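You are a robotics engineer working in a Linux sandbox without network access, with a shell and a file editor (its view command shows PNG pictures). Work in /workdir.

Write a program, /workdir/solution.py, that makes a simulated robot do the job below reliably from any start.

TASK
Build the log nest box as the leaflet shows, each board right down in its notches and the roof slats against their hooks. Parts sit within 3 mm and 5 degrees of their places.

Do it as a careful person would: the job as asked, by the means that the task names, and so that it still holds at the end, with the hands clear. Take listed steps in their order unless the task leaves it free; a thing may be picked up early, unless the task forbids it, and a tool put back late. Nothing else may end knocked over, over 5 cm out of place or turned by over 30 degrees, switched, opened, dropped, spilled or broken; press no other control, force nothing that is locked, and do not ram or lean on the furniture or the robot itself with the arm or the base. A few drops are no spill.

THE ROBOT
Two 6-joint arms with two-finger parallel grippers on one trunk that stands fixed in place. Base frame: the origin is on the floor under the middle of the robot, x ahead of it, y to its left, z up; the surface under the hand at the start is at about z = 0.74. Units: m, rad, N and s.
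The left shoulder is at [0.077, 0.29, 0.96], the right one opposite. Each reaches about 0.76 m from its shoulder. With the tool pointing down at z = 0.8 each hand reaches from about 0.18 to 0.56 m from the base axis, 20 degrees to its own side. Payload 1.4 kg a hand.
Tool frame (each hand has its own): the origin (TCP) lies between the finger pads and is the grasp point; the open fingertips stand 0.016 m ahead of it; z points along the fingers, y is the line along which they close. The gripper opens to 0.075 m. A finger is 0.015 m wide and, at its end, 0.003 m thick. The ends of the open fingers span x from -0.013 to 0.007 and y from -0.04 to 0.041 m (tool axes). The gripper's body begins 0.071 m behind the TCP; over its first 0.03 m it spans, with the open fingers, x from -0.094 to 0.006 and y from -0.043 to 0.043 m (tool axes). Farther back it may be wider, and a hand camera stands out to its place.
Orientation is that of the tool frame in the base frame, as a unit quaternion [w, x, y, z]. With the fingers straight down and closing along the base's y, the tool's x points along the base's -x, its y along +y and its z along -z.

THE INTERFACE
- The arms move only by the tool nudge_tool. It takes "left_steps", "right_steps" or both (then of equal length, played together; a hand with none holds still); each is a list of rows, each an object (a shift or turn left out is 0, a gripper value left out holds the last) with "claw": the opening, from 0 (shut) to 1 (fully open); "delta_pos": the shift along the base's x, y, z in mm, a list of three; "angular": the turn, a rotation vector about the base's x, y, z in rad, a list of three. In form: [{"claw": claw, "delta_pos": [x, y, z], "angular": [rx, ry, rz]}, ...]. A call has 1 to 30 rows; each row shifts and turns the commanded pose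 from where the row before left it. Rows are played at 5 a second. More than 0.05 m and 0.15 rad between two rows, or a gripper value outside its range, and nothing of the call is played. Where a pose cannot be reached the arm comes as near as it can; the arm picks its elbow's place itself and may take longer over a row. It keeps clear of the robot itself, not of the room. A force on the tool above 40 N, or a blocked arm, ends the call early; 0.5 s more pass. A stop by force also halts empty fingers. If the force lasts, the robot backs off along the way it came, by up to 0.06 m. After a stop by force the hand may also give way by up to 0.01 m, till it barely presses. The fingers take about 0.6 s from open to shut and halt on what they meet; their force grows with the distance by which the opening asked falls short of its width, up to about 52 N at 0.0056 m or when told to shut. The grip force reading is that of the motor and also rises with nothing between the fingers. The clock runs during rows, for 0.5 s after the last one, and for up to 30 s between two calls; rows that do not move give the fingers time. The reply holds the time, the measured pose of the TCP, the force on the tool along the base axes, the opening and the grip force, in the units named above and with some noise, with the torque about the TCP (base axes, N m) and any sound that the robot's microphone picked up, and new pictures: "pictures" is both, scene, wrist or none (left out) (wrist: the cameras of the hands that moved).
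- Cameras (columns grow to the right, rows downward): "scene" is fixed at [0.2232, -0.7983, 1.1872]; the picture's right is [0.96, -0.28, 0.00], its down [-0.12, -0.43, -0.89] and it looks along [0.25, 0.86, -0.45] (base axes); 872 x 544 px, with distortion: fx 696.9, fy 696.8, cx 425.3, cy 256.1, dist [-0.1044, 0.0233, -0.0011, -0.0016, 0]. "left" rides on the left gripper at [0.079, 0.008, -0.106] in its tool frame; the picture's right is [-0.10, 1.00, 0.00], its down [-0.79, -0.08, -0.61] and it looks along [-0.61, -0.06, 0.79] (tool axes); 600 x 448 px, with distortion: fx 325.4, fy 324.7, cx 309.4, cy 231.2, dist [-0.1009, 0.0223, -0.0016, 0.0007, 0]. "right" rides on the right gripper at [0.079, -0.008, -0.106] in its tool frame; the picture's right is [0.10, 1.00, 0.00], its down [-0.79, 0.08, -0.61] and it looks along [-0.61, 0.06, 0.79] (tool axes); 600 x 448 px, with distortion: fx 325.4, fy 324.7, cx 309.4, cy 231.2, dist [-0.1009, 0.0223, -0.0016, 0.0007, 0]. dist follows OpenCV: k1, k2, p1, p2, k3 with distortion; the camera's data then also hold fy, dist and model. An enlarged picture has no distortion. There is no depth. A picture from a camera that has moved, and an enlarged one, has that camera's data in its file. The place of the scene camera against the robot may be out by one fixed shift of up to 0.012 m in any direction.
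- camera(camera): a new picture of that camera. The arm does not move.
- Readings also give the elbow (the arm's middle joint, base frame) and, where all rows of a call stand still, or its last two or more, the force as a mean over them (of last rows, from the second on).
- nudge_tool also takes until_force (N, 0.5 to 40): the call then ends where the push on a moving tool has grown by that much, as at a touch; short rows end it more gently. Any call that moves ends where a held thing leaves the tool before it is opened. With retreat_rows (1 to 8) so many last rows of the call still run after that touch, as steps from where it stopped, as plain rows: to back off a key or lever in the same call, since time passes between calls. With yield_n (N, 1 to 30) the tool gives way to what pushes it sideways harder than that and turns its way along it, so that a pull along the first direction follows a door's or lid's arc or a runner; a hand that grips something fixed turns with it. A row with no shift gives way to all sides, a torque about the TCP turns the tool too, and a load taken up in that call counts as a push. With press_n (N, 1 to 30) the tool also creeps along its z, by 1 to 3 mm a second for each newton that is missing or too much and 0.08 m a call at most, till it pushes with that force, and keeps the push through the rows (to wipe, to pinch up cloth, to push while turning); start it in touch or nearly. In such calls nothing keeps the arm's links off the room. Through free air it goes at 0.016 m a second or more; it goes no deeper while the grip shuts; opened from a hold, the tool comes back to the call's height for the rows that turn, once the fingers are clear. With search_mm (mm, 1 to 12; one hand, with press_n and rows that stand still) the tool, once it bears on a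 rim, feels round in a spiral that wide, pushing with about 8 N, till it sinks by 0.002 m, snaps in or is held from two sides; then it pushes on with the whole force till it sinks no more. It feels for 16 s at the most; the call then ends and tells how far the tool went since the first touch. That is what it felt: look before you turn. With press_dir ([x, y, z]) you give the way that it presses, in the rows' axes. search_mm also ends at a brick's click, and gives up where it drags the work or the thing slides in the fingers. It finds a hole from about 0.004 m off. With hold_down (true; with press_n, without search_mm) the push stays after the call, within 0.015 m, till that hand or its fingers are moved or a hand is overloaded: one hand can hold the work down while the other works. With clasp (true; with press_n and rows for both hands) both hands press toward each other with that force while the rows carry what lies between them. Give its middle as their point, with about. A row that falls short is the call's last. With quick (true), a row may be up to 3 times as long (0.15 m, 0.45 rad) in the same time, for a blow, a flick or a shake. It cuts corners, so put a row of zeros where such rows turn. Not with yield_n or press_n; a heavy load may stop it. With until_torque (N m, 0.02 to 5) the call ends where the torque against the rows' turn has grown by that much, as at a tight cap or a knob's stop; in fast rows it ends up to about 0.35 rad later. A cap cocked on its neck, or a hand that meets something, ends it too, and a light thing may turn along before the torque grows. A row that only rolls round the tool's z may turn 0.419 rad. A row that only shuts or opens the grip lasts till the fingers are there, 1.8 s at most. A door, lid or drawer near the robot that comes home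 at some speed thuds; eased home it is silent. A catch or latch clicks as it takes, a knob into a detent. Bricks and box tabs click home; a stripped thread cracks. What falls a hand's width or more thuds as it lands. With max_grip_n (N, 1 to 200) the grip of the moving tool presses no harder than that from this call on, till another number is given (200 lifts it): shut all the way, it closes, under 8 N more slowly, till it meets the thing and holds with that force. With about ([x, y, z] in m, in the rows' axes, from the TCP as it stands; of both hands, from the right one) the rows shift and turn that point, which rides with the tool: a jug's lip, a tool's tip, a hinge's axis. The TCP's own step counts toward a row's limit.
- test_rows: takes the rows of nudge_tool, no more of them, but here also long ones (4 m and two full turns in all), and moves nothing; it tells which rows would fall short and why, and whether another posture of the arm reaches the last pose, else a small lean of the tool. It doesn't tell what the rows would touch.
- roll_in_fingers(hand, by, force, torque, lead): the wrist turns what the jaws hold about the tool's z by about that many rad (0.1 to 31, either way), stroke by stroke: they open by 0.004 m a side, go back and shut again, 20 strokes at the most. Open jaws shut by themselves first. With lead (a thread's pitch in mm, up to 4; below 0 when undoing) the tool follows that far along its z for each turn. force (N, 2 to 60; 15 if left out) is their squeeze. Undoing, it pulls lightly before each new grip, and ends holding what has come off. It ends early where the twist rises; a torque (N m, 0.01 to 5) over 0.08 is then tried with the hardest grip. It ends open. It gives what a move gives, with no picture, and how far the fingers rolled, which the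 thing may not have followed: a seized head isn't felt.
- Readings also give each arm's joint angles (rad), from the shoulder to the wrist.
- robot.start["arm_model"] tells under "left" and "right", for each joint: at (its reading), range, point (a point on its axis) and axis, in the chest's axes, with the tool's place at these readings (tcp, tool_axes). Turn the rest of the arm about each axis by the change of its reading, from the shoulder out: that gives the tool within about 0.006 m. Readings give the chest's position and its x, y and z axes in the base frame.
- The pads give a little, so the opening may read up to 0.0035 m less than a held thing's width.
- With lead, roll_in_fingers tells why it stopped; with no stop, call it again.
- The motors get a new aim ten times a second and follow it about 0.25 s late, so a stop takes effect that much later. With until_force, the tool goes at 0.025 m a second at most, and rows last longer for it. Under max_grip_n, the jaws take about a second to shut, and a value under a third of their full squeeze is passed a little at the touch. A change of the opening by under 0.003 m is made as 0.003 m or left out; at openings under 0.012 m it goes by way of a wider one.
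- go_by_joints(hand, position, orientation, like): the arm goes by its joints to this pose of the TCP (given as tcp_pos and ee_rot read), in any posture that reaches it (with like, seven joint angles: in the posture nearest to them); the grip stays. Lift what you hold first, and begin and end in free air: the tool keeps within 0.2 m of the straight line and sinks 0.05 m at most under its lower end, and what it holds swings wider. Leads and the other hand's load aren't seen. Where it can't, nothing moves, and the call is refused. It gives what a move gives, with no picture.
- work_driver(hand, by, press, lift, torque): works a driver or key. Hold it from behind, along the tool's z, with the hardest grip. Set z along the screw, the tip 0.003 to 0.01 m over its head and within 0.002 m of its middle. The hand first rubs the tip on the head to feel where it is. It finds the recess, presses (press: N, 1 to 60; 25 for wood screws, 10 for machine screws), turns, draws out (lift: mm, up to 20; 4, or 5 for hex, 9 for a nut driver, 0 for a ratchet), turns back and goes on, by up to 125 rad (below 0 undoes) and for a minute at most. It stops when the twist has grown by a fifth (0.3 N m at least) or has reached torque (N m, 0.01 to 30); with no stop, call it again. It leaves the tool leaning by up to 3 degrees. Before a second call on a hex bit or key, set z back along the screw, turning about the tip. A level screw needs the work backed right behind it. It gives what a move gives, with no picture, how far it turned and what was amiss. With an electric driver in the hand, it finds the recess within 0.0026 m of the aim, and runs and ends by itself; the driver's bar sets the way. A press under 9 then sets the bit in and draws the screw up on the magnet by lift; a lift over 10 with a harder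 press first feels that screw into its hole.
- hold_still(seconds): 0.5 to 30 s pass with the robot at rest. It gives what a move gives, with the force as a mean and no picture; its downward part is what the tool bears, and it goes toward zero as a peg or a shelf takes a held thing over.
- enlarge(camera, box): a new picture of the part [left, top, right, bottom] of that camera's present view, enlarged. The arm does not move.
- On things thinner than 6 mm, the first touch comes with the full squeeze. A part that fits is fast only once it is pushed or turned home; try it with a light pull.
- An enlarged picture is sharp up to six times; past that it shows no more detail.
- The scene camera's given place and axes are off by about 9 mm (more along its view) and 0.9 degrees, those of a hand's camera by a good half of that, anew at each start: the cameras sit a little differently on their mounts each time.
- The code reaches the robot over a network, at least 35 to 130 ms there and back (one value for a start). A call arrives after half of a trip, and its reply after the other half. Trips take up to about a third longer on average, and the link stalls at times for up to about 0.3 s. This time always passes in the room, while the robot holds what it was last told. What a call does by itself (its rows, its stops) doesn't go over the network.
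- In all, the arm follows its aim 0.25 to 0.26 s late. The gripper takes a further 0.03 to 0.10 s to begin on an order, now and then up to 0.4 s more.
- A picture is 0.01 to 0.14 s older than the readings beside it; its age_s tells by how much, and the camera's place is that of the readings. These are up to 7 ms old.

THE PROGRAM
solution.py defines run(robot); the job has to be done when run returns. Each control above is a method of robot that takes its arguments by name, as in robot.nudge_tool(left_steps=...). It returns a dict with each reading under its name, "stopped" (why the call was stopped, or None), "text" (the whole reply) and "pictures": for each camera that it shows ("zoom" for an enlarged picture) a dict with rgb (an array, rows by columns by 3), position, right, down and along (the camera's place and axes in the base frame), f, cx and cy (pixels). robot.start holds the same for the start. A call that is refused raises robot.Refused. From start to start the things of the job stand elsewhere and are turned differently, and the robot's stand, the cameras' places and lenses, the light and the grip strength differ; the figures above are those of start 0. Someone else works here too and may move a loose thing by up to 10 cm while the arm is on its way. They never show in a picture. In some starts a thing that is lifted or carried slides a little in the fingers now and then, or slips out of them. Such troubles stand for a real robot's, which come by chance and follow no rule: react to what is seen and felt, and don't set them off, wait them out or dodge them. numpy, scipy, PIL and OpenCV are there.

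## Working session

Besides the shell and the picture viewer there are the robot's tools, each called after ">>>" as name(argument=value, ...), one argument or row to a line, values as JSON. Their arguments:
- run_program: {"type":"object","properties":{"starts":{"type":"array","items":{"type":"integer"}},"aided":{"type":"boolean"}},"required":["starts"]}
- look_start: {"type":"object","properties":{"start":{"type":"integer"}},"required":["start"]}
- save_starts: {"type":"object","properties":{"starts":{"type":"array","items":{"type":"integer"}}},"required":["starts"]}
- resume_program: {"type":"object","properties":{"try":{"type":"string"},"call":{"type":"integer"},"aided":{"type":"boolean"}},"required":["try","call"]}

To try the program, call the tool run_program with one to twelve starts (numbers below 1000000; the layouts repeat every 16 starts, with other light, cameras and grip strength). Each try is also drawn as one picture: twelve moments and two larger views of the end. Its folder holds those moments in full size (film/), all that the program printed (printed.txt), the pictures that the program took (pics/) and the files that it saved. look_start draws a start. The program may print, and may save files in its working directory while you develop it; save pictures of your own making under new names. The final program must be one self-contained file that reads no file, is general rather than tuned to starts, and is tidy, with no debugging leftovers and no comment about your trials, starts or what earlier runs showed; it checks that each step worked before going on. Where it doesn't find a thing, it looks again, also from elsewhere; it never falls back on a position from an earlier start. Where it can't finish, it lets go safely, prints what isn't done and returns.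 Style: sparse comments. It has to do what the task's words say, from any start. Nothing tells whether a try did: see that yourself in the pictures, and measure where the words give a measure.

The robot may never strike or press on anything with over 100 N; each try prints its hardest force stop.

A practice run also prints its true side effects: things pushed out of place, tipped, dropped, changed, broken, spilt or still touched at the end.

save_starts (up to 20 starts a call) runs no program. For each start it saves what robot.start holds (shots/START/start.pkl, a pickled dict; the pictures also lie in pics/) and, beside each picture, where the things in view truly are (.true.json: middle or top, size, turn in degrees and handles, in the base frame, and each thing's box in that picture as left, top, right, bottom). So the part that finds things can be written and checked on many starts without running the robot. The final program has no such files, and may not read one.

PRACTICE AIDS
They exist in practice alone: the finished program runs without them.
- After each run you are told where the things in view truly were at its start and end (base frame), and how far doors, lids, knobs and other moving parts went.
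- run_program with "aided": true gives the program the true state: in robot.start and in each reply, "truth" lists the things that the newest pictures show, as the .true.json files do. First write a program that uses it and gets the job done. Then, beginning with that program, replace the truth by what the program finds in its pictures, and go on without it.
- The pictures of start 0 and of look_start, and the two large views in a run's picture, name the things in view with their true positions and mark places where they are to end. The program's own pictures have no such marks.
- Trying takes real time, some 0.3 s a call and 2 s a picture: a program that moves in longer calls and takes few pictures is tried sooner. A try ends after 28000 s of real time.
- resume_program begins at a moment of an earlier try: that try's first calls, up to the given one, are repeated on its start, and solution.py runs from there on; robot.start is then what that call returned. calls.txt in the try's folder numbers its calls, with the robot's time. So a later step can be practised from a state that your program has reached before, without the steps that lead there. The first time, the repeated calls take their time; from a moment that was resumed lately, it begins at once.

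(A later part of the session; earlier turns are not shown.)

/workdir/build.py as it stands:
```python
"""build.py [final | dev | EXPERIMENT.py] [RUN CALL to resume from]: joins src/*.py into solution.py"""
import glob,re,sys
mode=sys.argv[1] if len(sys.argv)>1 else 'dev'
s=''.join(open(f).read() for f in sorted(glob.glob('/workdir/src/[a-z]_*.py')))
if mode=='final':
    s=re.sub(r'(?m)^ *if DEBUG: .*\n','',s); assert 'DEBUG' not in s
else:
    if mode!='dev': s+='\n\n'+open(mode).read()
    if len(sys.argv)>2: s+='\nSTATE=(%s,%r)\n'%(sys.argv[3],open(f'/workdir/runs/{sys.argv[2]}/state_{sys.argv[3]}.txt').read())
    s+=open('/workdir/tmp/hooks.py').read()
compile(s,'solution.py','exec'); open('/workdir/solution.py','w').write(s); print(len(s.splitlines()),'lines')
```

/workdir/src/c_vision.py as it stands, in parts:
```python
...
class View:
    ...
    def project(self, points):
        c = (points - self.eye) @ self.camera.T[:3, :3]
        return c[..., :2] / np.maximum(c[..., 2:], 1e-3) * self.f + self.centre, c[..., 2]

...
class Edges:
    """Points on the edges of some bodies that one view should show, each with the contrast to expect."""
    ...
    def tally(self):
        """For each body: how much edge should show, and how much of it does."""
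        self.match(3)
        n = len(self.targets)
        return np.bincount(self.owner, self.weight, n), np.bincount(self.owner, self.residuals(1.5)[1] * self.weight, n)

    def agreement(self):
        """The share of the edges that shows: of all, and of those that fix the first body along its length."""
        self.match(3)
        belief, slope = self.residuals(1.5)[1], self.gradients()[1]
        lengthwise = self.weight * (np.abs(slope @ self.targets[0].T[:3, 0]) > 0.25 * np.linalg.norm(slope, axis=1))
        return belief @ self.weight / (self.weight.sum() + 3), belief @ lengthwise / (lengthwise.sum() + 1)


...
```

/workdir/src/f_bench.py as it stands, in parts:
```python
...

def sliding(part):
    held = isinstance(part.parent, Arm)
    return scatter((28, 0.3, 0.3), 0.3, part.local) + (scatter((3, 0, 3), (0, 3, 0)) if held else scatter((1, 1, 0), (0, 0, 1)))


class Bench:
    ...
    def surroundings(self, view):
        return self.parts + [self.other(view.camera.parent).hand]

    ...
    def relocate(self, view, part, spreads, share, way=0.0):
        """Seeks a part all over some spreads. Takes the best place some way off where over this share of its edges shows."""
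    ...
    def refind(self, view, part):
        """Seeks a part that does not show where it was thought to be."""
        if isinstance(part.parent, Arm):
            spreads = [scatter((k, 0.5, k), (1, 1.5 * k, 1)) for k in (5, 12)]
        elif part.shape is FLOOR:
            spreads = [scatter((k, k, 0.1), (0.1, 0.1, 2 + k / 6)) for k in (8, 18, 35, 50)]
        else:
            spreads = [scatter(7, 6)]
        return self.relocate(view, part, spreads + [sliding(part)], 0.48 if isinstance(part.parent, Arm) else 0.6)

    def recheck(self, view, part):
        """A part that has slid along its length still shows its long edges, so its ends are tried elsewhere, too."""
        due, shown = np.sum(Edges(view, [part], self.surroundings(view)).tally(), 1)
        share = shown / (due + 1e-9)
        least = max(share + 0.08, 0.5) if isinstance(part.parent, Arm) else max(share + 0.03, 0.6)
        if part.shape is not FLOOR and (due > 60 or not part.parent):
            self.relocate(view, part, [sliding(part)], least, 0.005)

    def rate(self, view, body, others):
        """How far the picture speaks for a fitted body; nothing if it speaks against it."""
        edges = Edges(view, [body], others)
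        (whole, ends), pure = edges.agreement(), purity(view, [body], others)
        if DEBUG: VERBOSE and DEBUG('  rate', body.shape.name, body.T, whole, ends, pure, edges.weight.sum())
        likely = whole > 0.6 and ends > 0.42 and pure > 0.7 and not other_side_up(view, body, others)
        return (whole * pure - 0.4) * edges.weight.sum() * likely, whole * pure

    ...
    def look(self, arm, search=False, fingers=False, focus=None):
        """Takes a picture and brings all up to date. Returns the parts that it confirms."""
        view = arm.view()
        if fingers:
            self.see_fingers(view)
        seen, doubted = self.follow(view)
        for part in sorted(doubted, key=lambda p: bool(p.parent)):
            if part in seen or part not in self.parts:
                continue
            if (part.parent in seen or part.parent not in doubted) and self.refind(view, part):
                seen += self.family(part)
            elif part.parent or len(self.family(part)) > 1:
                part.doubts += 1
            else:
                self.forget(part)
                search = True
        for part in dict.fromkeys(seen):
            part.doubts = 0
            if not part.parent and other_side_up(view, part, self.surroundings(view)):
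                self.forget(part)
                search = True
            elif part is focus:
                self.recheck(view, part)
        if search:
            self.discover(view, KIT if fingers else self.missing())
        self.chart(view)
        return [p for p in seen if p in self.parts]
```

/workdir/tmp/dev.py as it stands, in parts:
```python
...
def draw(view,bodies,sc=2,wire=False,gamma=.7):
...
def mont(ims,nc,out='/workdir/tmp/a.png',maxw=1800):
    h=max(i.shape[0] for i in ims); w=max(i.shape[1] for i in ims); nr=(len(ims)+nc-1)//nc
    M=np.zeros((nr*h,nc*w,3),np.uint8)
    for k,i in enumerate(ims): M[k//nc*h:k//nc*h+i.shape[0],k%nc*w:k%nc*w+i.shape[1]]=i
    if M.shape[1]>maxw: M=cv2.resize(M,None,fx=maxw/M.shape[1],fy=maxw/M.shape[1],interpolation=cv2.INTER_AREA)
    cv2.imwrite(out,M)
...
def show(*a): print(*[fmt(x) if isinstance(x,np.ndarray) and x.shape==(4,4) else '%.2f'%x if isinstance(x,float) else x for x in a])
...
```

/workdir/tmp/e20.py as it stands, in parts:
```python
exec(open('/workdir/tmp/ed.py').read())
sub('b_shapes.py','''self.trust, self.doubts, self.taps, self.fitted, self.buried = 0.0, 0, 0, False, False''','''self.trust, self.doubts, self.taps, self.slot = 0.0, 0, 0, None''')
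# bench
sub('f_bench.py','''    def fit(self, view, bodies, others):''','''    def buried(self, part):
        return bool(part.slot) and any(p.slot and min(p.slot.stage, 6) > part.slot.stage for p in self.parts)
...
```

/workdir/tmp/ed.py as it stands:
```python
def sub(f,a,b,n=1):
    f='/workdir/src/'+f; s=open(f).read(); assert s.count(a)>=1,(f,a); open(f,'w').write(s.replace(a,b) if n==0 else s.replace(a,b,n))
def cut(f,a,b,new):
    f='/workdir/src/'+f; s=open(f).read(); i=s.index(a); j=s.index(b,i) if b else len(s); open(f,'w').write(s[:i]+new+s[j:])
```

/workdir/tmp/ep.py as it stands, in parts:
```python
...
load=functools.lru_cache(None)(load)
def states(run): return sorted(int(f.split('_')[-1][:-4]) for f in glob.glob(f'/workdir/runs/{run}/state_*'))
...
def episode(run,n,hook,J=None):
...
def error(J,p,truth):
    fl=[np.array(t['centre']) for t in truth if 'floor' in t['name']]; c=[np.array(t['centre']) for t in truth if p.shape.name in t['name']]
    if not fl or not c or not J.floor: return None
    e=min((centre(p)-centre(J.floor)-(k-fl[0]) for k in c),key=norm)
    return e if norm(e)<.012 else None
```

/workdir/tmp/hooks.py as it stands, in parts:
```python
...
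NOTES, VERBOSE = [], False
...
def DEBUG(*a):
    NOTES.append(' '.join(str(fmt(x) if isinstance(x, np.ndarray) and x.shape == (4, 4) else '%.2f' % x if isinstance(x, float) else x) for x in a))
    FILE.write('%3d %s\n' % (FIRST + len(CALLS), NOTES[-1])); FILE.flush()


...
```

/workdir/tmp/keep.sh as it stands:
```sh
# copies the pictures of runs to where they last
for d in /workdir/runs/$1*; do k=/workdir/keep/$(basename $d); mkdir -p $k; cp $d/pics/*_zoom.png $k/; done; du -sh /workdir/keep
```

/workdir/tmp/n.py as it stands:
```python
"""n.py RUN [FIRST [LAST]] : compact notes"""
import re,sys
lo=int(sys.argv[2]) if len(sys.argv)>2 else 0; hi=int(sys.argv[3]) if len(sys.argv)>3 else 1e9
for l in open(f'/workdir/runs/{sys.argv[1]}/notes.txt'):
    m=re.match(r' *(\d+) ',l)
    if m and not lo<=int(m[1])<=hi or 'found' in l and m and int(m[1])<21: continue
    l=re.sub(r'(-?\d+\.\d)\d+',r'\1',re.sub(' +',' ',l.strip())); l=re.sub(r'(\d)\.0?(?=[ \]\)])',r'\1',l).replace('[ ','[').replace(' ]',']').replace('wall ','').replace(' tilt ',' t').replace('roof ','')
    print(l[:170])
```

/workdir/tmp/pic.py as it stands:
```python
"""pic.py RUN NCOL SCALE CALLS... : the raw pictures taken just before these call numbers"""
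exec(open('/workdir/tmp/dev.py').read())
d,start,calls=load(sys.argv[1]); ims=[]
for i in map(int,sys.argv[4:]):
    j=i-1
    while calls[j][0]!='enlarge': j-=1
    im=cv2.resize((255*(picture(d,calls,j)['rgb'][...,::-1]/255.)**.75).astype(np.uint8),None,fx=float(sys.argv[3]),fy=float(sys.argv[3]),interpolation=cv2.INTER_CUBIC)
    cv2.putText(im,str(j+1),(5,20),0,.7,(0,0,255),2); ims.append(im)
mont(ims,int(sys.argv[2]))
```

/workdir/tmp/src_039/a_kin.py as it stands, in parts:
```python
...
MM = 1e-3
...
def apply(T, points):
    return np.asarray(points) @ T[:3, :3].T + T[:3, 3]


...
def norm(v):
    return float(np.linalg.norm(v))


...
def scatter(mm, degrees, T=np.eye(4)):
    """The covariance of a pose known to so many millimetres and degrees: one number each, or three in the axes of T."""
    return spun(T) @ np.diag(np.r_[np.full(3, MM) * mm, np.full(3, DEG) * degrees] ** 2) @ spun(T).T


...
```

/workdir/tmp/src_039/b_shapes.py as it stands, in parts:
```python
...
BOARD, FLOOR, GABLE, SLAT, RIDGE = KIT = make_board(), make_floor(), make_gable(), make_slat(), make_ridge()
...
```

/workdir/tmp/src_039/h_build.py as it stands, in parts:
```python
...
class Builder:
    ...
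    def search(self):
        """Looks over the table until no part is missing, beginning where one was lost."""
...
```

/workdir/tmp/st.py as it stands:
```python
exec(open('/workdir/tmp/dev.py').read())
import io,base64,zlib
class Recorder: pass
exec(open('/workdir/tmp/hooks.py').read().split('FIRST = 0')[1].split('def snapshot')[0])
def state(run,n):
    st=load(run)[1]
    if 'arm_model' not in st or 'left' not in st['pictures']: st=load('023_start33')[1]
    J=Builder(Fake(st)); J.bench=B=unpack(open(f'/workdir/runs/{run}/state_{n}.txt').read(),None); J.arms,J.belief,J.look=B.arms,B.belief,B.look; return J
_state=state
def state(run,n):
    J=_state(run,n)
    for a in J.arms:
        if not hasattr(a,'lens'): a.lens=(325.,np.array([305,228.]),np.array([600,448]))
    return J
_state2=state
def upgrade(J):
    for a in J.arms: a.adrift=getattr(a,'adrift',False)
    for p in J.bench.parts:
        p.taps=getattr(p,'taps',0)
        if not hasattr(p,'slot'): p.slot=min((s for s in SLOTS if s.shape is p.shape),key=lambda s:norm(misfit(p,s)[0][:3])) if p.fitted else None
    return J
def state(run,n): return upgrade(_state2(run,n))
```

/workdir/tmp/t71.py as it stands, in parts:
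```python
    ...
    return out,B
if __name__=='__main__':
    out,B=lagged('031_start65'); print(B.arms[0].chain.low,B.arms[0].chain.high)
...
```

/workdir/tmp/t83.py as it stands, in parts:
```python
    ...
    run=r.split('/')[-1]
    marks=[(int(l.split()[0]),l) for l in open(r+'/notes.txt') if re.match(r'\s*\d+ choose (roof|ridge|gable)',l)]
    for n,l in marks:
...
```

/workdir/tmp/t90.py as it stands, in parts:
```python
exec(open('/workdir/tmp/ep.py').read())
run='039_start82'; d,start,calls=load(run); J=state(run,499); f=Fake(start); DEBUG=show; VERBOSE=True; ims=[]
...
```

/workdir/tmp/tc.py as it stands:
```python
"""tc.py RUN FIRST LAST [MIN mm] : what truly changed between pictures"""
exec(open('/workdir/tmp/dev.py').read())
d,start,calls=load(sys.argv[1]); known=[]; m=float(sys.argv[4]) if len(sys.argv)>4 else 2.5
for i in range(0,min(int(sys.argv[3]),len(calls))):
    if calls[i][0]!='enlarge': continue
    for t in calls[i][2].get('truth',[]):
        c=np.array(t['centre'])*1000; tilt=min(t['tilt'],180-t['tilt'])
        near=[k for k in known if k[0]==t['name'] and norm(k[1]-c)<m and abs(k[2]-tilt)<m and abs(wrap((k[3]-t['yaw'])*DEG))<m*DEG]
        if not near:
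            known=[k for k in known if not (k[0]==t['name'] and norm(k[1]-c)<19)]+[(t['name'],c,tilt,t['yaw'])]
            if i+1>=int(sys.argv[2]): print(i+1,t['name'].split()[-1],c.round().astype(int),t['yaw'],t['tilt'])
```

```bash
cd /workdir && python build.py dev 039_start82 499; python tmp/n.py 039_start93 400 620 | grep -v " line \| watch " | cut -c1-170
```

```text
2341 lines
401 down [0.1 -0.4 1.5] [-0.5 -0.7 0] play [1.1 -0.4]
401 square [1.4 -0.8 -0]
402 square [1.4 -0.8 -0]
403 square [1.4 -0.8 -0]
408 placed [0.9 0.1 1.2] [-0.2 -0.1 0] 0 (465.3 -100.7 749.5 | 74 t0)
408 choose gable 5 0.2
410 take right gable (260.9 -443.4 749.8 | 165 t0) tool (236.3 -436.8 785.8 | 165 t0) moved [-0 -0.1 -0]
413 gap 11 [0 0.4 -0] [0.1 0.1 0]
417 hover True [0.2 1.7 36.3]
420 entry True [0.3 -1.6 27.4]
428 wriggle 0 [0.5 -1.9 22 -2 -0.3 0.1]
429 wriggle 2 [-0.3 -1.3 22.5 -2.4 -0.7 1.4]
430 wriggle -2 [1.6 -2.3 22 -3 -0.8 -1.3]
431 wriggle 3 [-0.2 -1.1 22.4 -3.1 -0.6 2.3]
432 wriggle -3 [1.5 -3.8 22.7 -3.8 -0.8 -2.6]
433 wriggle 3 [-0.7 -1.6 22 -3.9 -0.5 2.5]
434 wriggle -3 [1.1 -3.7 22.8 -4.4 -1 -2.2]
435 wriggle 4 [-0.3 -0 21.7 -4.2 -0.2 3.7]
436 wriggle -4 [1.8 -4 22.7 -5 -1 -2.9]
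439 down [2.1 -2.3 23.8] [-5.7 -1.7 -0.7] play [0.8 -0.7]
441 wriggle 0 [-1 8.1 23.2 -1.6 -0.5 0.5]
444 down [-1.1 6.4 23.7] [-2.1 -0.5 1] play [0.6 0.6]
446 wriggle 0 [-0.2 3.1 23.3 -0.8 -0.4 0.2]
447 wriggle 2 [-0.5 3.5 23.6 -1.1 -0.7 1.2]
448 wriggle -2 [-0.1 1.2 23.7 -1 -0.7 -1.6]
449 wriggle 3 [-1 2.5 23.3 -0.8 -0.2 1.8]
450 wriggle -3 [-0.2 -0 23.3 -0.9 -0.4 -2.4]
451 wriggle 3 [-0.4 1.5 23 -0.5 -0.2 0.9]
452 wriggle -3 [-0.1 -0.6 22.8 -0.7 -0.3 -2.2]
453 wriggle 4 [-0.4 1.4 22.7 -0.4 -0.3 2.1]
454 wriggle -4 [0.2 -0.4 22.4 -0.5 -0.4 -2.3]
457 down [0.4 2.3 23] [-1.1 0 -0.8] play [0.8 -1]
459 wriggle 0 [2.1 -4.7 23.8 -1.2 -0.5 0.4]
460 wriggle 2 [1.4 -3.6 23.7 -2 -0.7 2.1]
461 wriggle -2 [1.9 -5.4 23.7 -2.8 -1 -0.9]
462 wriggle 3 [1.1 -2.7 23.3 -2.9 -0.7 3.1]
463 wriggle -3 [2.1 -6.2 23.8 -3.7 -1 -1.8]
466 down [3.1 -4.7 23.5] [-4.3 -1.3 -0.2] play [0.9 -1.2]
468 wriggle 0 [-2.6 6 22.8 -1.3 -0.2 0.7]
471 down [-3.8 4.7 23.1] [-1.7 -0.9 0.3] play [0.8 -1]
473 wriggle 0 [-0.1 1.5 23 -1 -0.6 -0.1]
474 wriggle 2 [-0.4 1.8 22.9 -1 -0.5 0.7]
475 wriggle -2 [-0.4 -0 22.8 -1.4 -0.4 -1.4]
476 wriggle 3 [-0.6 0.9 22.6 -1.2 -0.3 1]
477 wriggle -3 [0.3 0.2 22.6 -1.2 -0.3 -1.3]
478 wriggle 3 [-0.2 1.2 22.1 -1 -0.2 1.5]
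479 wriggle -3 [2.3 -1.5 13 -0.7 0 -0.2]
480 wriggle 4 [1.5 -0.3 13.1 -0.7 -0.1 2.6]
481 wriggle -4 [2.1 -1.3 13.3 -1.2 -0.7 -0.4]
484 down [2.5 0.5 13.8] [-1.7 -1.1 0.6] play [1.3 -1.3]
486 wriggle 0 [-3.4 1.1 13.3 -0.3 0.1 0.5]
487 wriggle 2 [-3.1 1.3 13.2 -0.2 0.1 0.9]
488 wriggle -2 [-2.9 1.5 13.5 -0.2 0.2 0.3]
489 wriggle 3 [-1.8 1.2 13.5 0 0.2 1.7]
490 wriggle -3 [-1.7 1.6 13.4 0 0.2 -0]
491 wriggle 3 [-1.9 1.1 13 0.3 0.6 1.7]
492 wriggle -3 [-1.4 1.3 13 0.3 0.6 -0.2]
493 wriggle 4 [-1.5 0.8 12.9 0.3 0.7 2]
494 wriggle -4 [-0.9 0.9 12.8 0.6 0.9 -0.8]
497 down [-3.2 0.8 14.2] [0.4 0.1 0.5] play [2.3 -0.5]
499 TROUBLE the gable would not go down
502 hover True [5.1 -0.2 38.9]
505 entry True [-3 0.3 31.8]
512 wriggle 0 [0 0.5 11.2 -0.3 -0.4 0.3]
513 wriggle 2 [-0.1 0.2 11.3 -0.2 -0.4 1.1]
514 wriggle -2 [-0 0.6 11.3 -0.4 -0.6 -0]
515 wriggle 3 [0 0.2 11.5 -0.3 -0.5 1.8]
516 wriggle -3 [-0 0.3 11.3 -0.2 -0.5 -0.2]
517 wriggle 3 [-0.3 0.1 11.3 -0.3 -0.5 1.7]
518 wriggle -3 [0 0.2 11.3 -0.1 -0.4 -0.5]
519 wriggle 4 [-0.2 -0.1 11.5 -0.1 -0.6 2.4]
520 wriggle -4 [0.1 0.4 11.8 -0.1 -0.7 -0.8]
523 down [-0.3 0.7 12.4] [-0.5 -0.8 0.2] play [1.9 -0.3]
525 wriggle 0 [-1.3 1.5 12.5 0.1 -0.1 0.3]
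526 wriggle 2 [-1.6 1.4 12.3 0.1 -0 1]
527 wriggle -2 [-0.9 1.2 12.6 0.3 -0 0]
528 wriggle 3 [-0.9 0.2 12.3 0.2 -0 2.1]
529 wriggle -3 [-0.7 0.5 12.2 0.4 0.1 -0]
530 wriggle 3 [-0.6 -0.1 12.1 0.3 0.1 2]
531 wriggle -3 [-0.3 0.6 12 0.6 0.2 -0.2]
532 wriggle 4 [-0.3 -0 11.9 0.5 0.1 2.4]
533 wriggle -4 [0.1 0.8 12.1 0.4 0.3 -0.6]
536 down [-0 0.6 12.5] [0.5 0.4 0.3] play [2.4 0]
538 wriggle 0 [0.6 1.1 13.3 0.3 -0 0.7]
539 wriggle 2 [0.3 1 13 0.3 0 1.6]
540 wriggle -2 [0.2 0.2 13.3 0 0 0.3]
541 wriggle 3 [0.2 0.6 13.1 0.2 0.1 2.1]
542 wriggle -3 [0.6 0.4 12.7 0.2 0 0.1]
543 wriggle 3 [0.1 0.3 12.7 0.2 0.1 2.2]
544 wriggle -3 [0.4 0.1 12.7 0.1 0 0.1]
545 wriggle 4 [-0.3 0.3 12.7 0.2 0 2.9]
546 wriggle -4 [0.3 0.2 12.7 0.2 0 -0.5]
549 down [1.9 0.6 12.8] [0 -0.6 0.4] play [2 0]
551 wriggle 0 [1.2 1.5 13.2 0.6 -0.3 1.2]
552 wriggle 2 [0.9 1.1 13.3 0.7 -0.4 1.6]
553 wriggle -2 [0.9 1.1 13.1 0.7 -0.3 0.8]
554 wriggle 3 [0.6 1.1 13 0.8 -0.5 2.3]
555 wriggle -3 [0.8 1.3 12.9 0.8 -0.4 0.2]
556 wriggle 3 [-0.2 1.3 12.9 0.9 -0.6 2.4]
557 wriggle -3 [-0.1 0.8 12.8 0.8 -0.5 0.4]
558 wriggle 4 [-0.7 0.8 13.1 1.3 -0.4 3.1]
559 wriggle -4 [0.1 0.9 12.9 1.3 -0.4 -0.3]
562 down [1.1 0.6 12.9] [1.3 -0.6 0.4] play [1.4 0]
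564 wriggle 0 [0.6 1 13 1.2 -0.5 0.9]
565 wriggle 2 [0.3 0.9 13.1 1.1 -0.4 1.4]
566 wriggle -2 [0.4 0.9 12.7 1 -0.6 0.6]
567 wriggle 3 [-0 0.7 12.9 0.9 -0.6 2]
568 wriggle -3 [0 0.7 12.7 0.9 -0.6 0.2]
569 wriggle 3 [-0.1 0.4 12.7 0.9 -0.6 2.1]
570 wriggle -3 [0.1 0.4 12.6 0.9 -0.6 0.1]
571 wriggle 4 [-0.6 0 12.6 0.8 -0.5 2.9]
572 wriggle -4 [0.4 0.2 12.7 0.9 -0.5 -0.4]
575 down [1.3 0.6 13.4] [0.9 -0.2 0.4] play [1.6 -0.1]
577 wriggle 0 [0.1 1.4 14 1 -0.4 0.7]
578 wriggle 2 [-0.1 1.3 14 1 -0.4 1.6]
579 wriggle -2 [-0 1.1 14 1.1 -0.3 0.7]
580 wriggle 3 [0 0.8 14 1.1 -0.3 2]
581 wriggle -3 [0 1 14 1.2 -0.3 0.4]
582 wriggle 3 [0 0.6 14.1 1.5 -0.3 2.4]
583 wriggle -3 [0.2 0.4 14.3 1.5 -0.3 0.4]
584 wriggle 4 [-0.8 0.1 14.1 1.5 -0.4 2.9]
585 wriggle -4 [-0.3 0.5 13.5 1.6 -0.3 -0.1]
588 down [0.8 0.6 13.6] [1.4 -0.2 0.5] play [1.2 -0.2]
590 wriggle 0 [0.7 1.5 14 1.4 -0.3 0.7]
591 wriggle 2 [0.5 1.5 14.2 1.3 -0.4 1.5]
592 wriggle -2 [0.4 1.2 14.1 1.1 -0.4 0.6]
593 wriggle 3 [0.3 0.6 13.9 1.2 -0.3 1.8]
594 wriggle -3 [0.3 1 13.8 1.2 -0.3 0.3]
595 wriggle 3 [-0 0.9 13.7 1.3 -0.3 1.9]
596 wriggle -3 [0.1 0.7 14.1 1.2 -0.5 0.4]
597 wriggle 4 [-0.5 0.7 14.1 1.3 -0.4 2.7]
598 wriggle -4 [-0.5 0.1 14.3 1.4 -0.5 0.1]
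601 down [0.5 0.6 14.7] [1.4 0.1 0.6] play [0.8 -0.4]
603 TROUBLE the gable would not go down
611 set down (352.7 -225.7 756.4 | -20.9 t0.3) (350 -225 750 | -20 t0)
611 choose gable 5 0.4
613 refind gable (519.9 -115.8 866.2 | 72.8 t0.7) 14 18.7 0.6 [0.4 -1.2 0.5]
613 refind gable (518.6 -116.6 865.6 | 73.2 t0.4) 13.7 17.6 0.6 [-0.9 -2.1 -0]
613 slid gable (345.9 -223.1 755.4 | -21 t0.3) 65.5 81.4 0.7 [-6.7 2.5 -0.8]
614 take right gable (346.2 -223.2 754.8 | -21 t0.3) tool (367.2 -231.3 791.5 | 159 t10.3) moved [-6.4 2.4 -1.6]
618 gap 11 [0 -0.3 -1.1] [-0.1 0 -0]
```

>>> resume_program(
  try="039_start82",
  call=499,
  aided=true,
)

```text
start 82: the program ran to its end; ended at 853 s after 105 calls; force stops 0; side effects: none; picture: runs/040_start82/film.png
truly, at the start (base frame, m): nest box floor middle [0.418, -0.092, 0.767], turned -169.0 degrees; notched wall board middle [0.311, 0.106, 0.77], turned -8.0 degrees; notched wall board middle [0.482, 0.081, 0.77], turned -8.0 degrees; notched wall board middle [0.318, 0.15, 0.77], turned -8.0 degrees; notched wall board middle [0.488, 0.125, 0.77], turned -8.0 degrees; notched wall board middle [0.324, 0.195, 0.77], turned -8.0 degrees; notched wall board middle [0.495, 0.17, 0.77], turned -8.0 degrees; notched wall board middle [0.331, 0.239, 0.77], turned -8.0 degrees; notched wall board middle [0.501, 0.214, 0.77], turned -8.0 degrees; notched wall board middle [0.338, 0.284, 0.77], turned -8.0 degrees; notched wall board middle [0.508, 0.259, 0.77], turned -8.0 degrees; entrance gable middle [0.238, -0.409, 0.781], turned -8.0 degrees; plain gable middle [0.404, -0.433, 0.781], turned -8.0 degrees; green roof slat middle [0.268, -0.216, 0.757], turned -92.0 degrees; green roof slat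 middle [0.43, -0.265, 0.757], turned -98.0 degrees; green roof slat middle [0.25, -0.32, 0.757], turned -98.0 degrees
truly, at the end (base frame, m): nest box floor middle [0.409, -0.068, 0.767], turned -84.0 degrees; notched wall board middle [0.416, -0.12, 0.825], turned 7.0 degrees; notched wall board middle [0.416, -0.12, 0.785], turned 6.0 degrees; notched wall board middle [0.416, -0.12, 0.864], turned -173.0 degrees; notched wall board middle [0.404, -0.016, 0.785], turned 6.0 degrees; notched wall board middle [0.358, -0.074, 0.805], turned -83.0 degrees; notched wall board middle [0.461, -0.062, 0.805], turned -84.0 degrees; notched wall board middle [0.404, -0.017, 0.825], turned 7.0 degrees; notched wall board middle [0.358, -0.075, 0.845], turned -83.0 degrees; notched wall board middle [0.404, -0.017, 0.864], turned 7.0 degrees; notched wall board middle [0.462, -0.063, 0.845], turned -83.0 degrees; entrance gable middle [0.461, -0.062, 0.896], turned -83.0 degrees; plain gable middle [0.358, -0.075, 0.896], turned 97.0 degrees; green roof slat middle [0.405, -0.042, 0.917], turned 97.0 degrees; green roof slat middle [0.402, -0.011, 0.895], turned -83.0 degrees; green roof slat middle [0.417, -0.126, 0.895], turned -83.0 degrees
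The nest box is built.
calls 105, real 371 s, in calls 345 s
```

```bash
cd /workdir && sh tmp/keep.sh 040; python build.py dev; python tmp/n.py 040_start82 | grep -v " line \| watch \| wriggle " | cut -c1-150 | head -30; python tmp/pic.py 039_start93 4 0.75 407 408 419 420 438 439 522 523 600 601 611 614;  python tmp/tc.py 039_start93 380 625 1.5 | head -70
```

```text
4.9G	/workdir/keep
2339 lines
499 inspect [376.6 -135.3 750] left (305 -115.8 903.9 | 25.4 t30.6)
502 found slat (378.4 -203.7 759.4 | 178.5 t0) 40.3 0
502 choose slat 7 6.9
505 refind slat (431.7 -117.3 893.9 | 6.4 t34.9) 7.8 28.4 0.6 [-0 0.3 0.5]
505 refind slat (428.4 -117.2 893.5 | 6.7 t35) 8.6 29.4 0.6 [-3.3 0.3 0.1]
505 take right slat (378.6 -203.6 759.4 | 178.5 t0) tool (444.8 -205.3 767.4 | 178.5 t10) moved [0.1 0 -0]
508 gap 37 [0.4 -0.1 0.9] [-0.1 -0.1 0]
514 take left slat (417.6 136.6 1009.5 | 157.2 t85) tool (415.8 152 1014.8 | -108.5 t65.5) moved [1 0.2 0.3]
518 gap 37 [-1.5 -0.5 0.6] [-0 -0 -0.4]
523 outlook (336.4 -225.3 1080.5 | -92.2 t48.4)
525 hover True [-3.8 5.1 39.4]
528 entry True [-0.6 -2.3 35.1]
536 down [0.7 -1.1 0.6] [-0.2 -0 -0.2] play [-0.2 0.5]
540 placed [0.2 1.2 0.3] [0.2 -0.3 -0.2] 0 (424.4 -61.3 749.6 | 97.2 t0)
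540 choose slat 7 0.3
542 take right slat (436.7 -338.3 754.2 | 172.4 t0.1) tool (420.5 -336.1 769.3 | 172.4 t10) moved [-0 -0 0]
546 gap 37.3 [-1.6 0.5 -1] [0.2 -0.3 -0.1]
550 outlook (335.3 180.6 1109.5 | 94.3 t49.9)
552 hover True [-1.7 -7.7 42]
555 entry True [1 2.7 34.3]
562 down [1.6 1.2 1.3] [0.3 -0.2 -0.2] play [0 -0]
566 placed [0.2 0.1 1.2] [0.2 -0.1 -0.2] 0 (424.1 -61.4 749.6 | 97.1 t0)
566 choose ridge 8 0.0
568 take right ridge (265.2 -57.6 750.6 | -97.6 t0.4) tool (262.8 -73.8 792.7 | -97.5 t10) moved [-0 0 0]
571 gap 41.3 [-0.3 0.1 0.2] [0.1 -0.2 -0.1]
575 hover True [-4.3 0.7 40.6]
578 entry True [0.6 -4.6 26.8]
591 down [-0.3 -0.3 1.4] [0.5 -0 -0.1] play [-0.5 1]
591 square [-0.4 1.4 -0]
592 square [-0.4 1.4 -0]
389 gable [ 505 -115  942] 74.0 1
393 gable [ 506 -114  928] 74.0 0
400 gable [ 507 -117  897] 74.0 1
416 gable [405 -88 928] 74.0 6
419 gable [408 -92 919] 73.0 1
438 gable [406 -92 916] 73.0 6
443 board [406 -88 844] -107.0 0
443 board [ 441 -152  865] -16.0 1
443 gable [397 -94 916] 74.0 1
443 gable [ 505 -117  897] 74.0 1
456 board [472 -53 825] -16.0 0
456 board [408 -88 844] -106.0 0
456 board [ 443 -153  864] -16.0 0
456 board [472 -53 865] -16.0 0
456 gable [404 -94 915] 72.0 0
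456 gable [ 507 -118  896] 74.0 0
465 gable [410 -94 916] 73.0 3
470 gable [400 -99 916] 73.0 1
483 board [ 508 -117  805] 74.0 0
483 board [472 -53 785] -16.0 0
483 board [408 -89 805] -106.0 0
483 board [ 444 -153  825] -16.0 0
483 gable [407 -93 906] 74.0 1
484 gable [ 508 -117  897] 74.0 0
496 board [ 443 -151  865] -17.0 0
496 board [474 -52 864] -17.0 0
496 gable [406 -97 906] 73.0 2
501 board [409 -87 845] -107.0 0
501 gable [410 -90 932] 73.0 2
504 gable [407 -97 925] 72.0 1
522 gable [406 -93 906] 72.0 0
535 floor [ 458 -103  767] 74.0 0
535 board [ 443 -153  785] -17.0 0
535 board [408 -87 805] -107.0 0
535 gable [ 508 -117  896] 72.0 0
548 board [474 -53 825] -17.0 0
548 gable [408 -91 906] 72.0 1
561 board [ 508 -118  845] 72.0 0
561 board [ 443 -153  864] -17.0 1
561 board [475 -54 865] -17.0 0
562 gable [ 508 -119  896] 72.0 0
574 board [474 -53 785] -17.0 0
587 board [ 445 -153  785] -17.0 0
587 board [410 -88 805] -107.0 0
587 gable [410 -93 906] 72.0 3
588 board [ 510 -118  805] 73.0 0
600 floor [ 460 -103  767] 73.0 0
600 board [ 510 -119  845] 73.0 0
600 board [476 -54 825] -17.0 0
600 board [411 -89 845] -107.0 0
600 gable [410 -95 906] 72.0 3
600 gable [ 510 -119  896] 72.0 0
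604 board [ 445 -154  865] -17.0 0
604 gable [419 -98 934] 71.0 2
606 gable [ 339 -228  825] -21.0 1
611 gable [ 339 -227  781] -21.0 0
621 gable [411 -87 939] 72.0 1
624 gable [410 -85 929] 73.0 0
```

View /workdir/tmp/a.png

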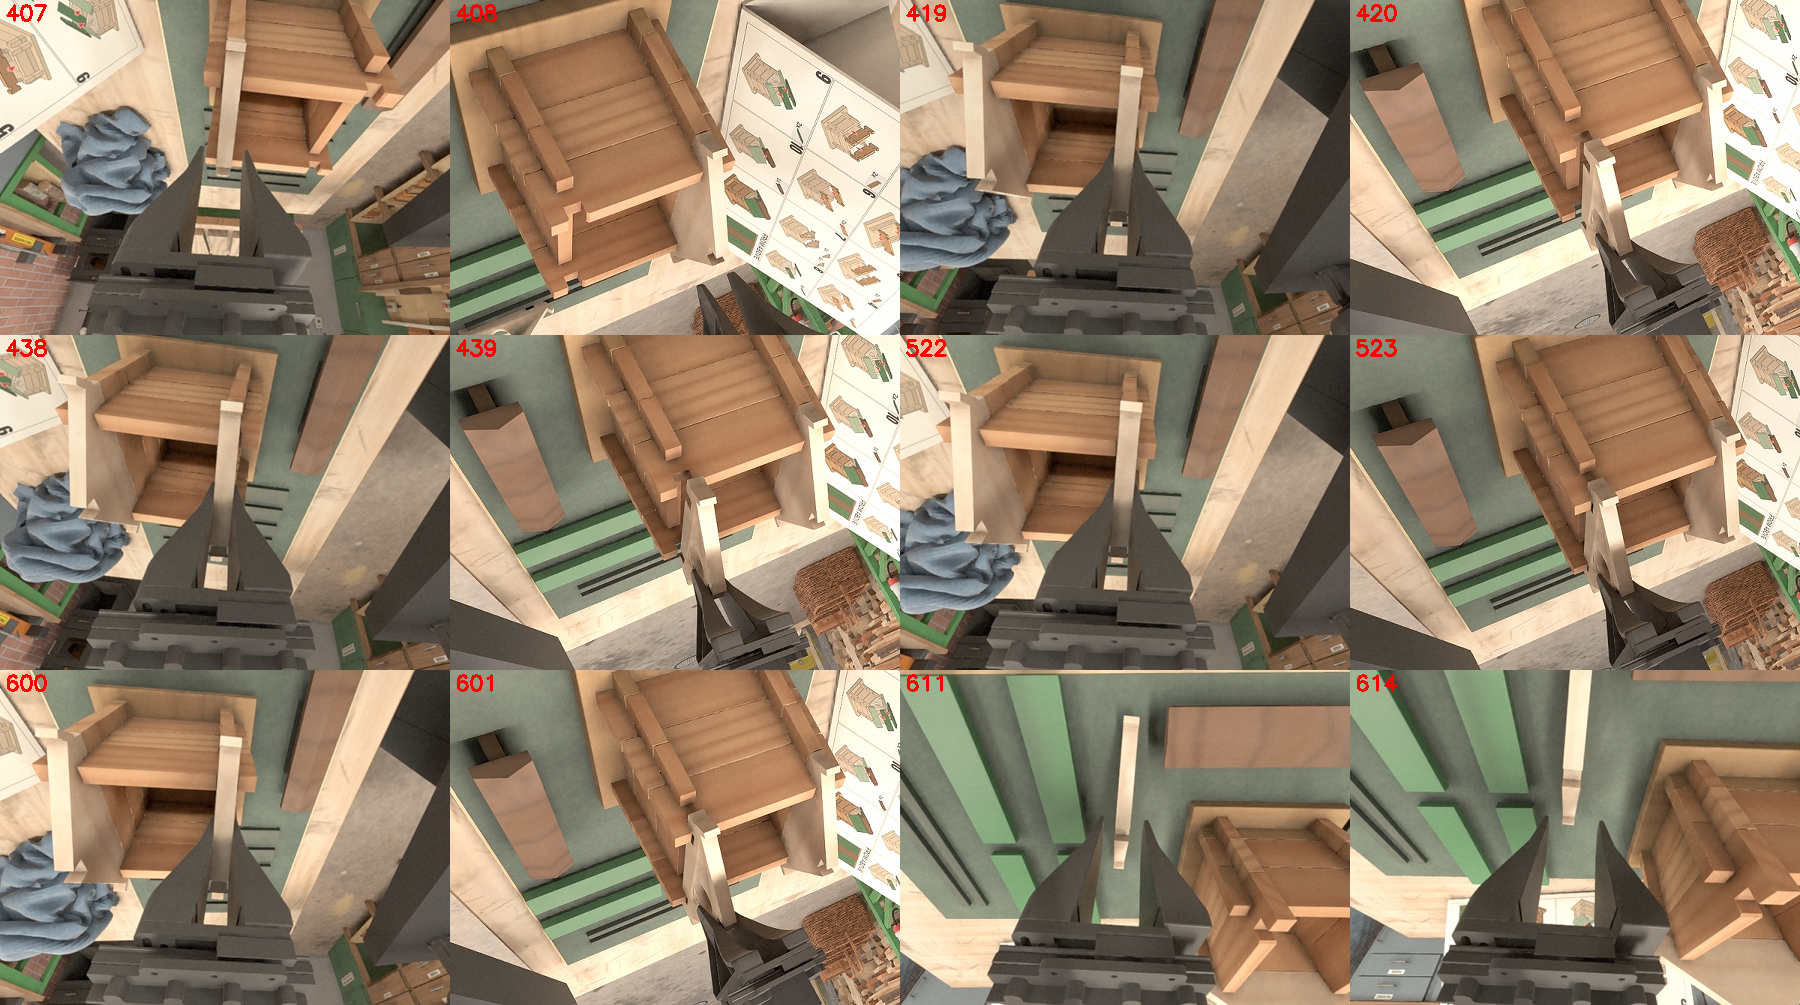

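```bash
cd /workdir && cat > tmp/t91.py <<'EOF'
exec(open('/workdir/tmp/ep.py').read())
ims=[]; DEBUG=show; VERBOSE=True
def hook(J,arm,v,i,truth):
    p=next((a.held for a in J.arms if a.held),None)
    if p and i<=439:
        e=error(J,p,truth); show(i,arm.side,'ERR',None if e is None else e@p.T[:3,:3]/MM, 'local',p.local[:3,3]/MM, 'los',(v.eye-p.T[:3,3])@p.T[:3,:3]/MM)
        sc=3 if arm.held else 2*448/v.size[1]
        im=draw(v,J.bench.parts,sc); c=(v.project(apply(p.T,[0,0,.02]))[0]*sc).astype(int); c[1]-=250*bool(arm.held); c=np.clip(c,300,np.array(im.shape[1::-1])-300)
        im=im[c[1]-300:c[1]+300,c[0]-220:c[0]+220].copy(); cv2.putText(im,str(i),(5,20),0,.7,(0,0,255),2); ims.append(im)
    if i>=420: raise EOFError
print(episode('039_start93',408,hook)); mont(ims,4)
EOF
python tmp/t91.py | cut -c1-200
```

```text
choose gable 5 0.26
  follow  slat 78/81  slat 23/25  slat 74/81 gable 66/84 floor 26/39 board 26/39
take right gable (260.9 -443.4 749.8 | 165.0 tilt 0.0) tool (236.3 -436.8 785.8 | 165.0 tilt 0.0) moved [-0.01 -0.16 -0.06]
  gap 11.00 [ 0.06  0.44 -0.05] [0.15 0.18 0.04]
  follow ridge 35/46 floor 151/244 board 151/244 board 151/244 board 151/244 board 151/244 board 151/244 board 151/244 board 151/244 board 151/244 board 151/244 gable 108/129 gable 19/41
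416 right ERR None local [-28.04  -0.02  30.33] los [-117.94   -2.13  135.13]
  follow ridge 64/69  slat 64/65  slat 62/64 floor 228/267 board 228/267 board 228/267 board 228/267 board 228/267 board 228/267 board 228/267 board 228/267 board 228/267 gable 74/92 gable 56/95
417 left ERR [3.93 1.09 4.48] local [-25.56   0.19  44.66] los [428.2  103.47 236.57]
  watch True [ -1.75   0.58 -14.52  -0.86   4.61   0.16]
  hover True [ 0.23  1.73 36.32]
  follow ridge 34/66 floor 185/295 board 185/295 board 185/295 board 185/295 board 185/295 board 185/295 board 185/295 board 185/295 board 185/295 board 185/295 gable 101/124 gable 25/46
419 right ERR [4.66 1.16 4.62] local [-26.29   0.15  44.36] los [-128.26   -3.24  139.46]
  follow ridge 69/76  slat 64/64  slat 62/64 floor 244/290 board 244/290 board 244/290 board 244/290 board 244/290 board 244/290 board 244/290 board 244/290 board 244/290 board 244/290 gable 73/91 gab
420 left ERR [4.49 1.32 4.37] local [-25.98   0.14  44.57] los [448.87 110.06 200.71]
diverged at 420
```

View /workdir/tmp/a.png

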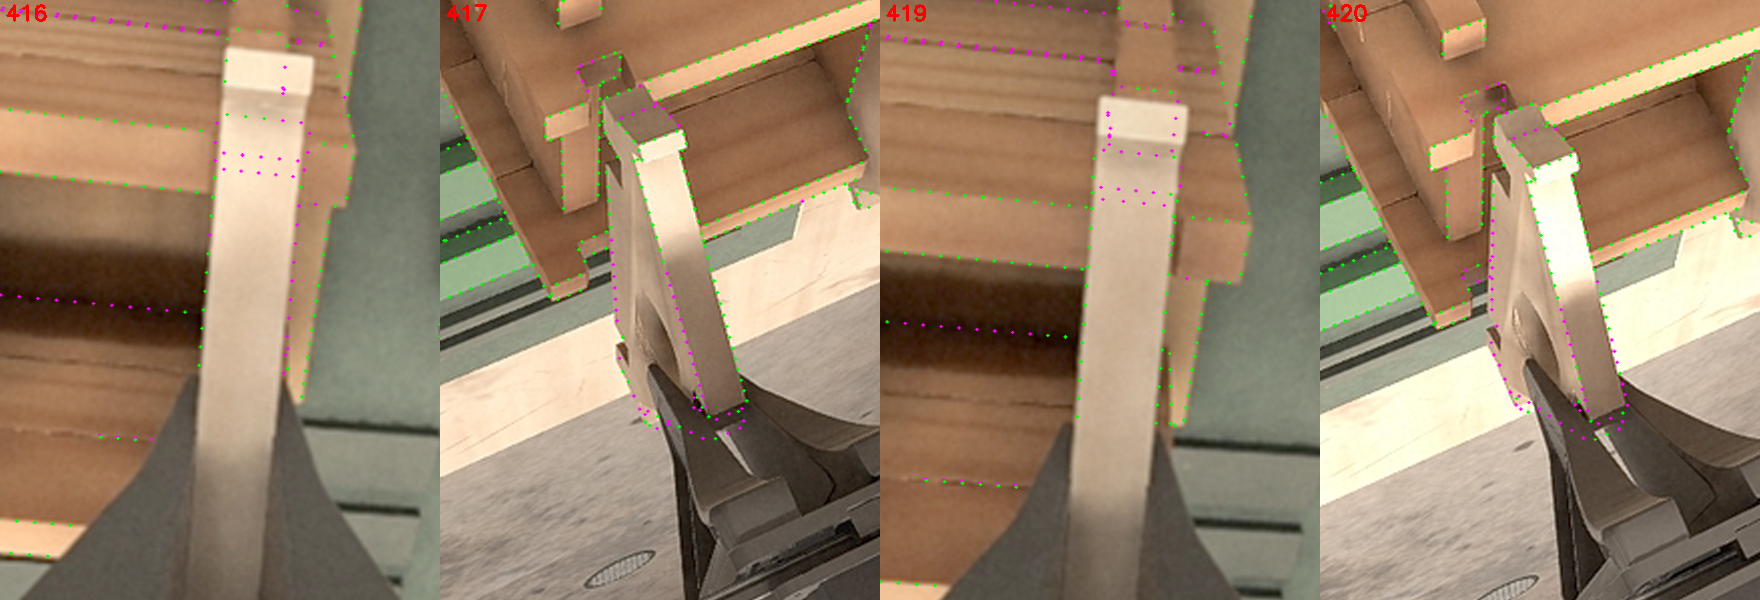

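```bash
cd /workdir && cat > tmp/t92.py <<'EOF'
"""in-hand errors at entry, replayed: t92.py HALF OUT"""
exec(open('/workdir/tmp/ep.py').read())
import re
def cases():
    out=[]; rng=np.random.default_rng(0)
    for d in sorted(sum((glob.glob(f'/workdir/runs/{k}_*') for k in ('028','031','033','035','039')),[])):
        run=d.split('/')[-1]; S=states(run); L=[(int(l.split()[0]),l) for l in open(d+'/notes.txt') if l.split() and l.split()[0].isdigit()]
        for a,b in zip(S,S[1:]+[9999]):
            ls=[l for n,l in L if a<n<=b]
            k=next((i for i,l in enumerate(ls) if ' entry ' in l),None)
            if k is None or not any(' gap ' in l for l in ls[:k]): continue
            w=[norm(np.array(re.search(r'\[(.*)\]',l).group(1).split(),float)[[0,2,4]]) for l in ls[:k] if ' watch ' in l]
            odd=max(w,default=0)>3 or any(' slid ' in l for l in ls[:k]) or sum(' down ' in l for l in ls)>2
            if odd or rng.random()<.12: out.append((run,a,odd))
    return out
if __name__=='__main__':
  C=cases(); R=[]
  for run,n,odd in C[int(sys.argv[1])::2]:
    rows=[]
    def hook(J,arm,v,i,truth):
        p=next((a.held for a in J.arms if a.held),None)
        if p and truth:
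            e=error(J,p,truth); E=Edges(v,[p],J.bench.surroundings(v))
            rows.append((i,bool(arm.held),p.shape.name[-5:],None if e is None else e@p.T[:3,:3]/MM,E.weight.sum(),*E.agreement()))
            if len(rows)==4: raise EOFError
    try: r=episode(run,n,hook)
    except Exception as e: r=repr(e)
    R.append((run,n,odd,rows,r))
  pickle.dump(R,open(f'/workdir/tmp/{sys.argv[2]}{sys.argv[1]}.pkl','wb'))
EOF
cat > tmp/t93.py <<'EOF'
import pickle,sys,numpy as np
np.set_printoptions(precision=1,suppress=True)
R=sorted(sum((pickle.load(open(f'/workdir/tmp/{sys.argv[1]}{k}.pkl','rb')) for k in (0,1)),[]),key=lambda r:r[:2]); E=[]
for run,n,odd,rows,r in R:
    es=[x[3] for x in rows[2:] if x[3] is not None]
    if len(rows)<4 or not es: print(run,n,'?',len(rows),r); continue
    e=es[-1]; E.append(np.r_[e,odd,rows[2][-1]])
    if abs(e[0])>2 or abs(e[2]-.7)>2.5 or rows[2][-1]<float(sys.argv[2]): print(run,n,int(odd),rows[0][2],e,*['%.0f:%.2f/%.2f'%x[4:] for x in rows])
E=np.array(E)
for o in (0,1): print(o,(E[:,3]==o).sum(),E[E[:,3]==o].mean(0)[:3],np.round(E[E[:,3]==o].std(0)[:3],2).tolist())
EOF
export OMP_NUM_THREADS=1; time (python tmp/t92.py 0 A & python tmp/t92.py 1 A; wait); python tmp/t93.py A 0.3
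```

```text
028_start43 20 0 board [ 0.6 -0.2  0.6] 51:0.57/0.65 126:0.68/0.78 53:0.46/0.25 125:0.37/0.43
028_start43 41 1 board [ 0.6  1.  -0.3] 51:0.57/0.54 122:0.53/0.51 49:0.41/0.11 125:0.51/0.60
028_start49 321 1 gable [1.6 0.1 0.9] 110:0.72/0.00 92:0.74/0.74 98:0.63/0.00 86:0.66/0.67
028_start49 347 ? 0 the fingers missed the roof slat
028_start50 451 ? 4 diverged at 463
028_start51 450 ? 0 diverged at 452
028_start52 456 ? 4 diverged at 471
028_start55 629 ? 4 diverged at 644
031_start56 465 ? 4 diverged at 477
031_start57 431 ? 1 diverged at 441
031_start58 342 ? 2 the roof slat cannot be set in as it is held
031_start58 436 ? 4 diverged at 450
031_start59 144 ? 0 diverged at 146
031_start60 400 ? 4 diverged at 414
031_start61 20 1 board [ 0.5 -0.1  0.1] 57:0.48/0.11 49:0.36/0.48 60:0.38/0.05 94:0.72/0.65
031_start61 177 1 board [-1.2 -0.3 -0.3] 47:0.49/0.44 82:0.77/0.81 41:0.38/0.24 79:0.71/0.81
031_start61 420 ? 4 diverged at 433
031_start62 178 1 board [-0.2 -0.2  4. ] 49:0.24/0.01 64:0.41/0.60 97:0.59/0.20 65:0.42/0.64
031_start62 200 1 board [ 0.2 -0.  -2. ] 54:0.61/0.75 127:0.71/0.74 48:0.18/0.06 124:0.35/0.65
031_start63 65 1 board [-3.1  2.1 -0.4] 56:0.57/0.68 80:0.87/0.85 50:0.55/0.64 75:0.86/0.82
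031_start64 442 ? 4 diverged at 457
031_start65 79 ? 0 diverged at 81
031_start65 334 ? 0 diverged at 336
031_start67 234 1 board [ 0.8 -0.4  4.6] 50:0.79/0.76 38:0.55/0.00 32:0.62/0.44 17:0.26/0.08
033_start59 145 ? 0 diverged at 147
033_start59 550 ? 4 diverged at 562
033_start66 498 ? 4 diverged at 510
033_start66 538 ? 4 diverged at 552
033_start70 201 1 board [-0.2 -0.4  0.9] 49:0.51/0.31 80:0.74/0.79 52:0.49/0.18 80:0.67/0.73
033_start72 372 ? 4 diverged at 386
033_start73 165 1 board [-0.5  0.2  0.1] 60:0.75/0.84 44:0.60/0.47 65:0.37/0.09 46:0.59/0.54
033_start74 115 1 board [-3.2  1.3 -0.8] 59:0.61/0.72 38:0.73/0.65 60:0.63/0.68 45:0.74/0.59
033_start76 67 1 board [-0.6 -0.1  0.2] 49:0.09/0.07 121:0.75/0.52 64:0.54/0.27 118:0.70/0.57
033_start76 215 ? 0 diverged at 220
033_start76 441 ? 4 diverged at 455
035_start77 590 ? 4 diverged at 604
035_start79 485 1  slat [ 0.6 -0.  -2.1] 79:0.91/0.94 120:0.61/0.69 89:0.87/0.89 121:0.81/0.77
035_start82 403 ? 2 the gable cannot be set in as it is held
035_start88 477 ? 4 diverged at 491
039_start89 54 1 board [0.4 0.5 0.1] 62:0.61/0.68 119:0.78/0.79 61:0.42/0.21 114:0.80/0.83
039_start89 449 ? 4 diverged at 463
039_start91 45 0 board [-0.5  0.4  0.5] 58:0.55/0.69 123:0.68/0.77 57:0.52/0.21 126:0.70/0.82
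039_start91 75 1 board [-0.2 -0.7 -0.8] 41:0.41/0.37 91:0.72/0.77 54:0.23/0.08 83:0.75/0.82
039_start92 49 0 board [0.4 0.3 0.1] 54:0.77/0.74 100:0.75/0.76 51:0.46/0.06 103:0.61/0.52
039_start93 408 1 gable [4.5 1.3 4.4] 41:0.44/0.45 97:0.57/0.49 46:0.52/0.17 93:0.53/0.53
039_start96 239 1 board [ 1.6 -0.4  5.3] 47:0.77/0.83 35:0.48/0.00 51:0.69/0.59 20:0.19/0.10
039_start98 539 ? 4 diverged at 552
039_start99 495 ? 4 diverged at 507
0 68 [ 0.  -0.1  0.3] [0.64, 0.47, 0.47]
1 88 [0.  0.1 0.4] [0.97, 0.55, 1.11]
real	4m53.154s
user	8m55.985s
sys	0m5.485s
```

```bash
cd /workdir && cp -r src tmp/src_040 && cat > tmp/e.py <<'EOF'
exec(open('/workdir/tmp/ed.py').read())
cut('f_bench.py','        due, shown = np.sum(Edges(view, [part], self.surroundings(view)).tally(), 1)\n        share = shown /','    def rate','''        due, shown = np.sum(Edges(view, [part], self.surroundings(view)).tally(), 1)
        share = shown / (due + 1e-9)
        if isinstance(part.parent, Arm):
            spreads = [turning(5)] * int(share < 0.62 and due > 30) + [sliding(part)] * int(due > 60)
            self.relocate(view, part, spreads, max(share + 0.08, 0.5), 0.003)
        elif part.shape is not FLOOR and (due > 60 or not part.parent):
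            self.relocate(view, part, [sliding(part)], max(share + 0.03, 0.6), 0.005)

''')
sub('f_bench.py','''def sliding(part):''','''def turning(mm):
    return scatter((mm, 0.5, mm), (1, 1.5 * mm, 1))


def sliding(part):''')
sub('f_bench.py','[scatter((k, 0.5, k), (1, 1.5 * k, 1)) for k in (5, 12)]','[turning(5), turning(12)]')
sub('f_bench.py','elif part is focus:','elif part is focus or part is arm.held:')
EOF
python tmp/e.py; export OMP_NUM_THREADS=1; time (python tmp/t92.py 0 B & python tmp/t92.py 1 B; wait); python tmp/t93.py B 0 | grep -v " ? "
```

```text
031_start58 318 1 gable [4.3 0.9 1.3] 50:0.47/0.41 101:0.58/0.67 50:0.51/0.46 88:0.64/0.72
031_start62 200 1 board [ 0.2 -0.  -2. ] 54:0.61/0.75 127:0.71/0.74 48:0.18/0.06 124:0.35/0.65
031_start63 65 1 board [-3.1  2.1 -0.4] 56:0.57/0.68 80:0.87/0.85 50:0.55/0.64 75:0.86/0.82
031_start67 234 1 board [ 0.8 -0.4  4.6] 50:0.79/0.76 38:0.55/0.00 32:0.62/0.44 17:0.26/0.08
033_start74 115 1 board [-3.2  1.3 -0.8] 59:0.61/0.72 38:0.73/0.65 60:0.63/0.68 45:0.74/0.59
035_start79 485 1  slat [ 0.6 -0.  -2.1] 79:0.91/0.94 120:0.61/0.69 89:0.87/0.89 121:0.81/0.77
039_start96 239 1 board [ 1.6 -0.4  5.3] 47:0.77/0.83 35:0.48/0.00 51:0.69/0.59 20:0.19/0.10
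0 68 [ 0.  -0.1  0.3] [0.64, 0.47, 0.47]
1 88 [0.  0.1 0.3] [0.95, 0.54, 0.95]
real	5m11.056s
user	9m32.368s
sys	0m5.490s
```

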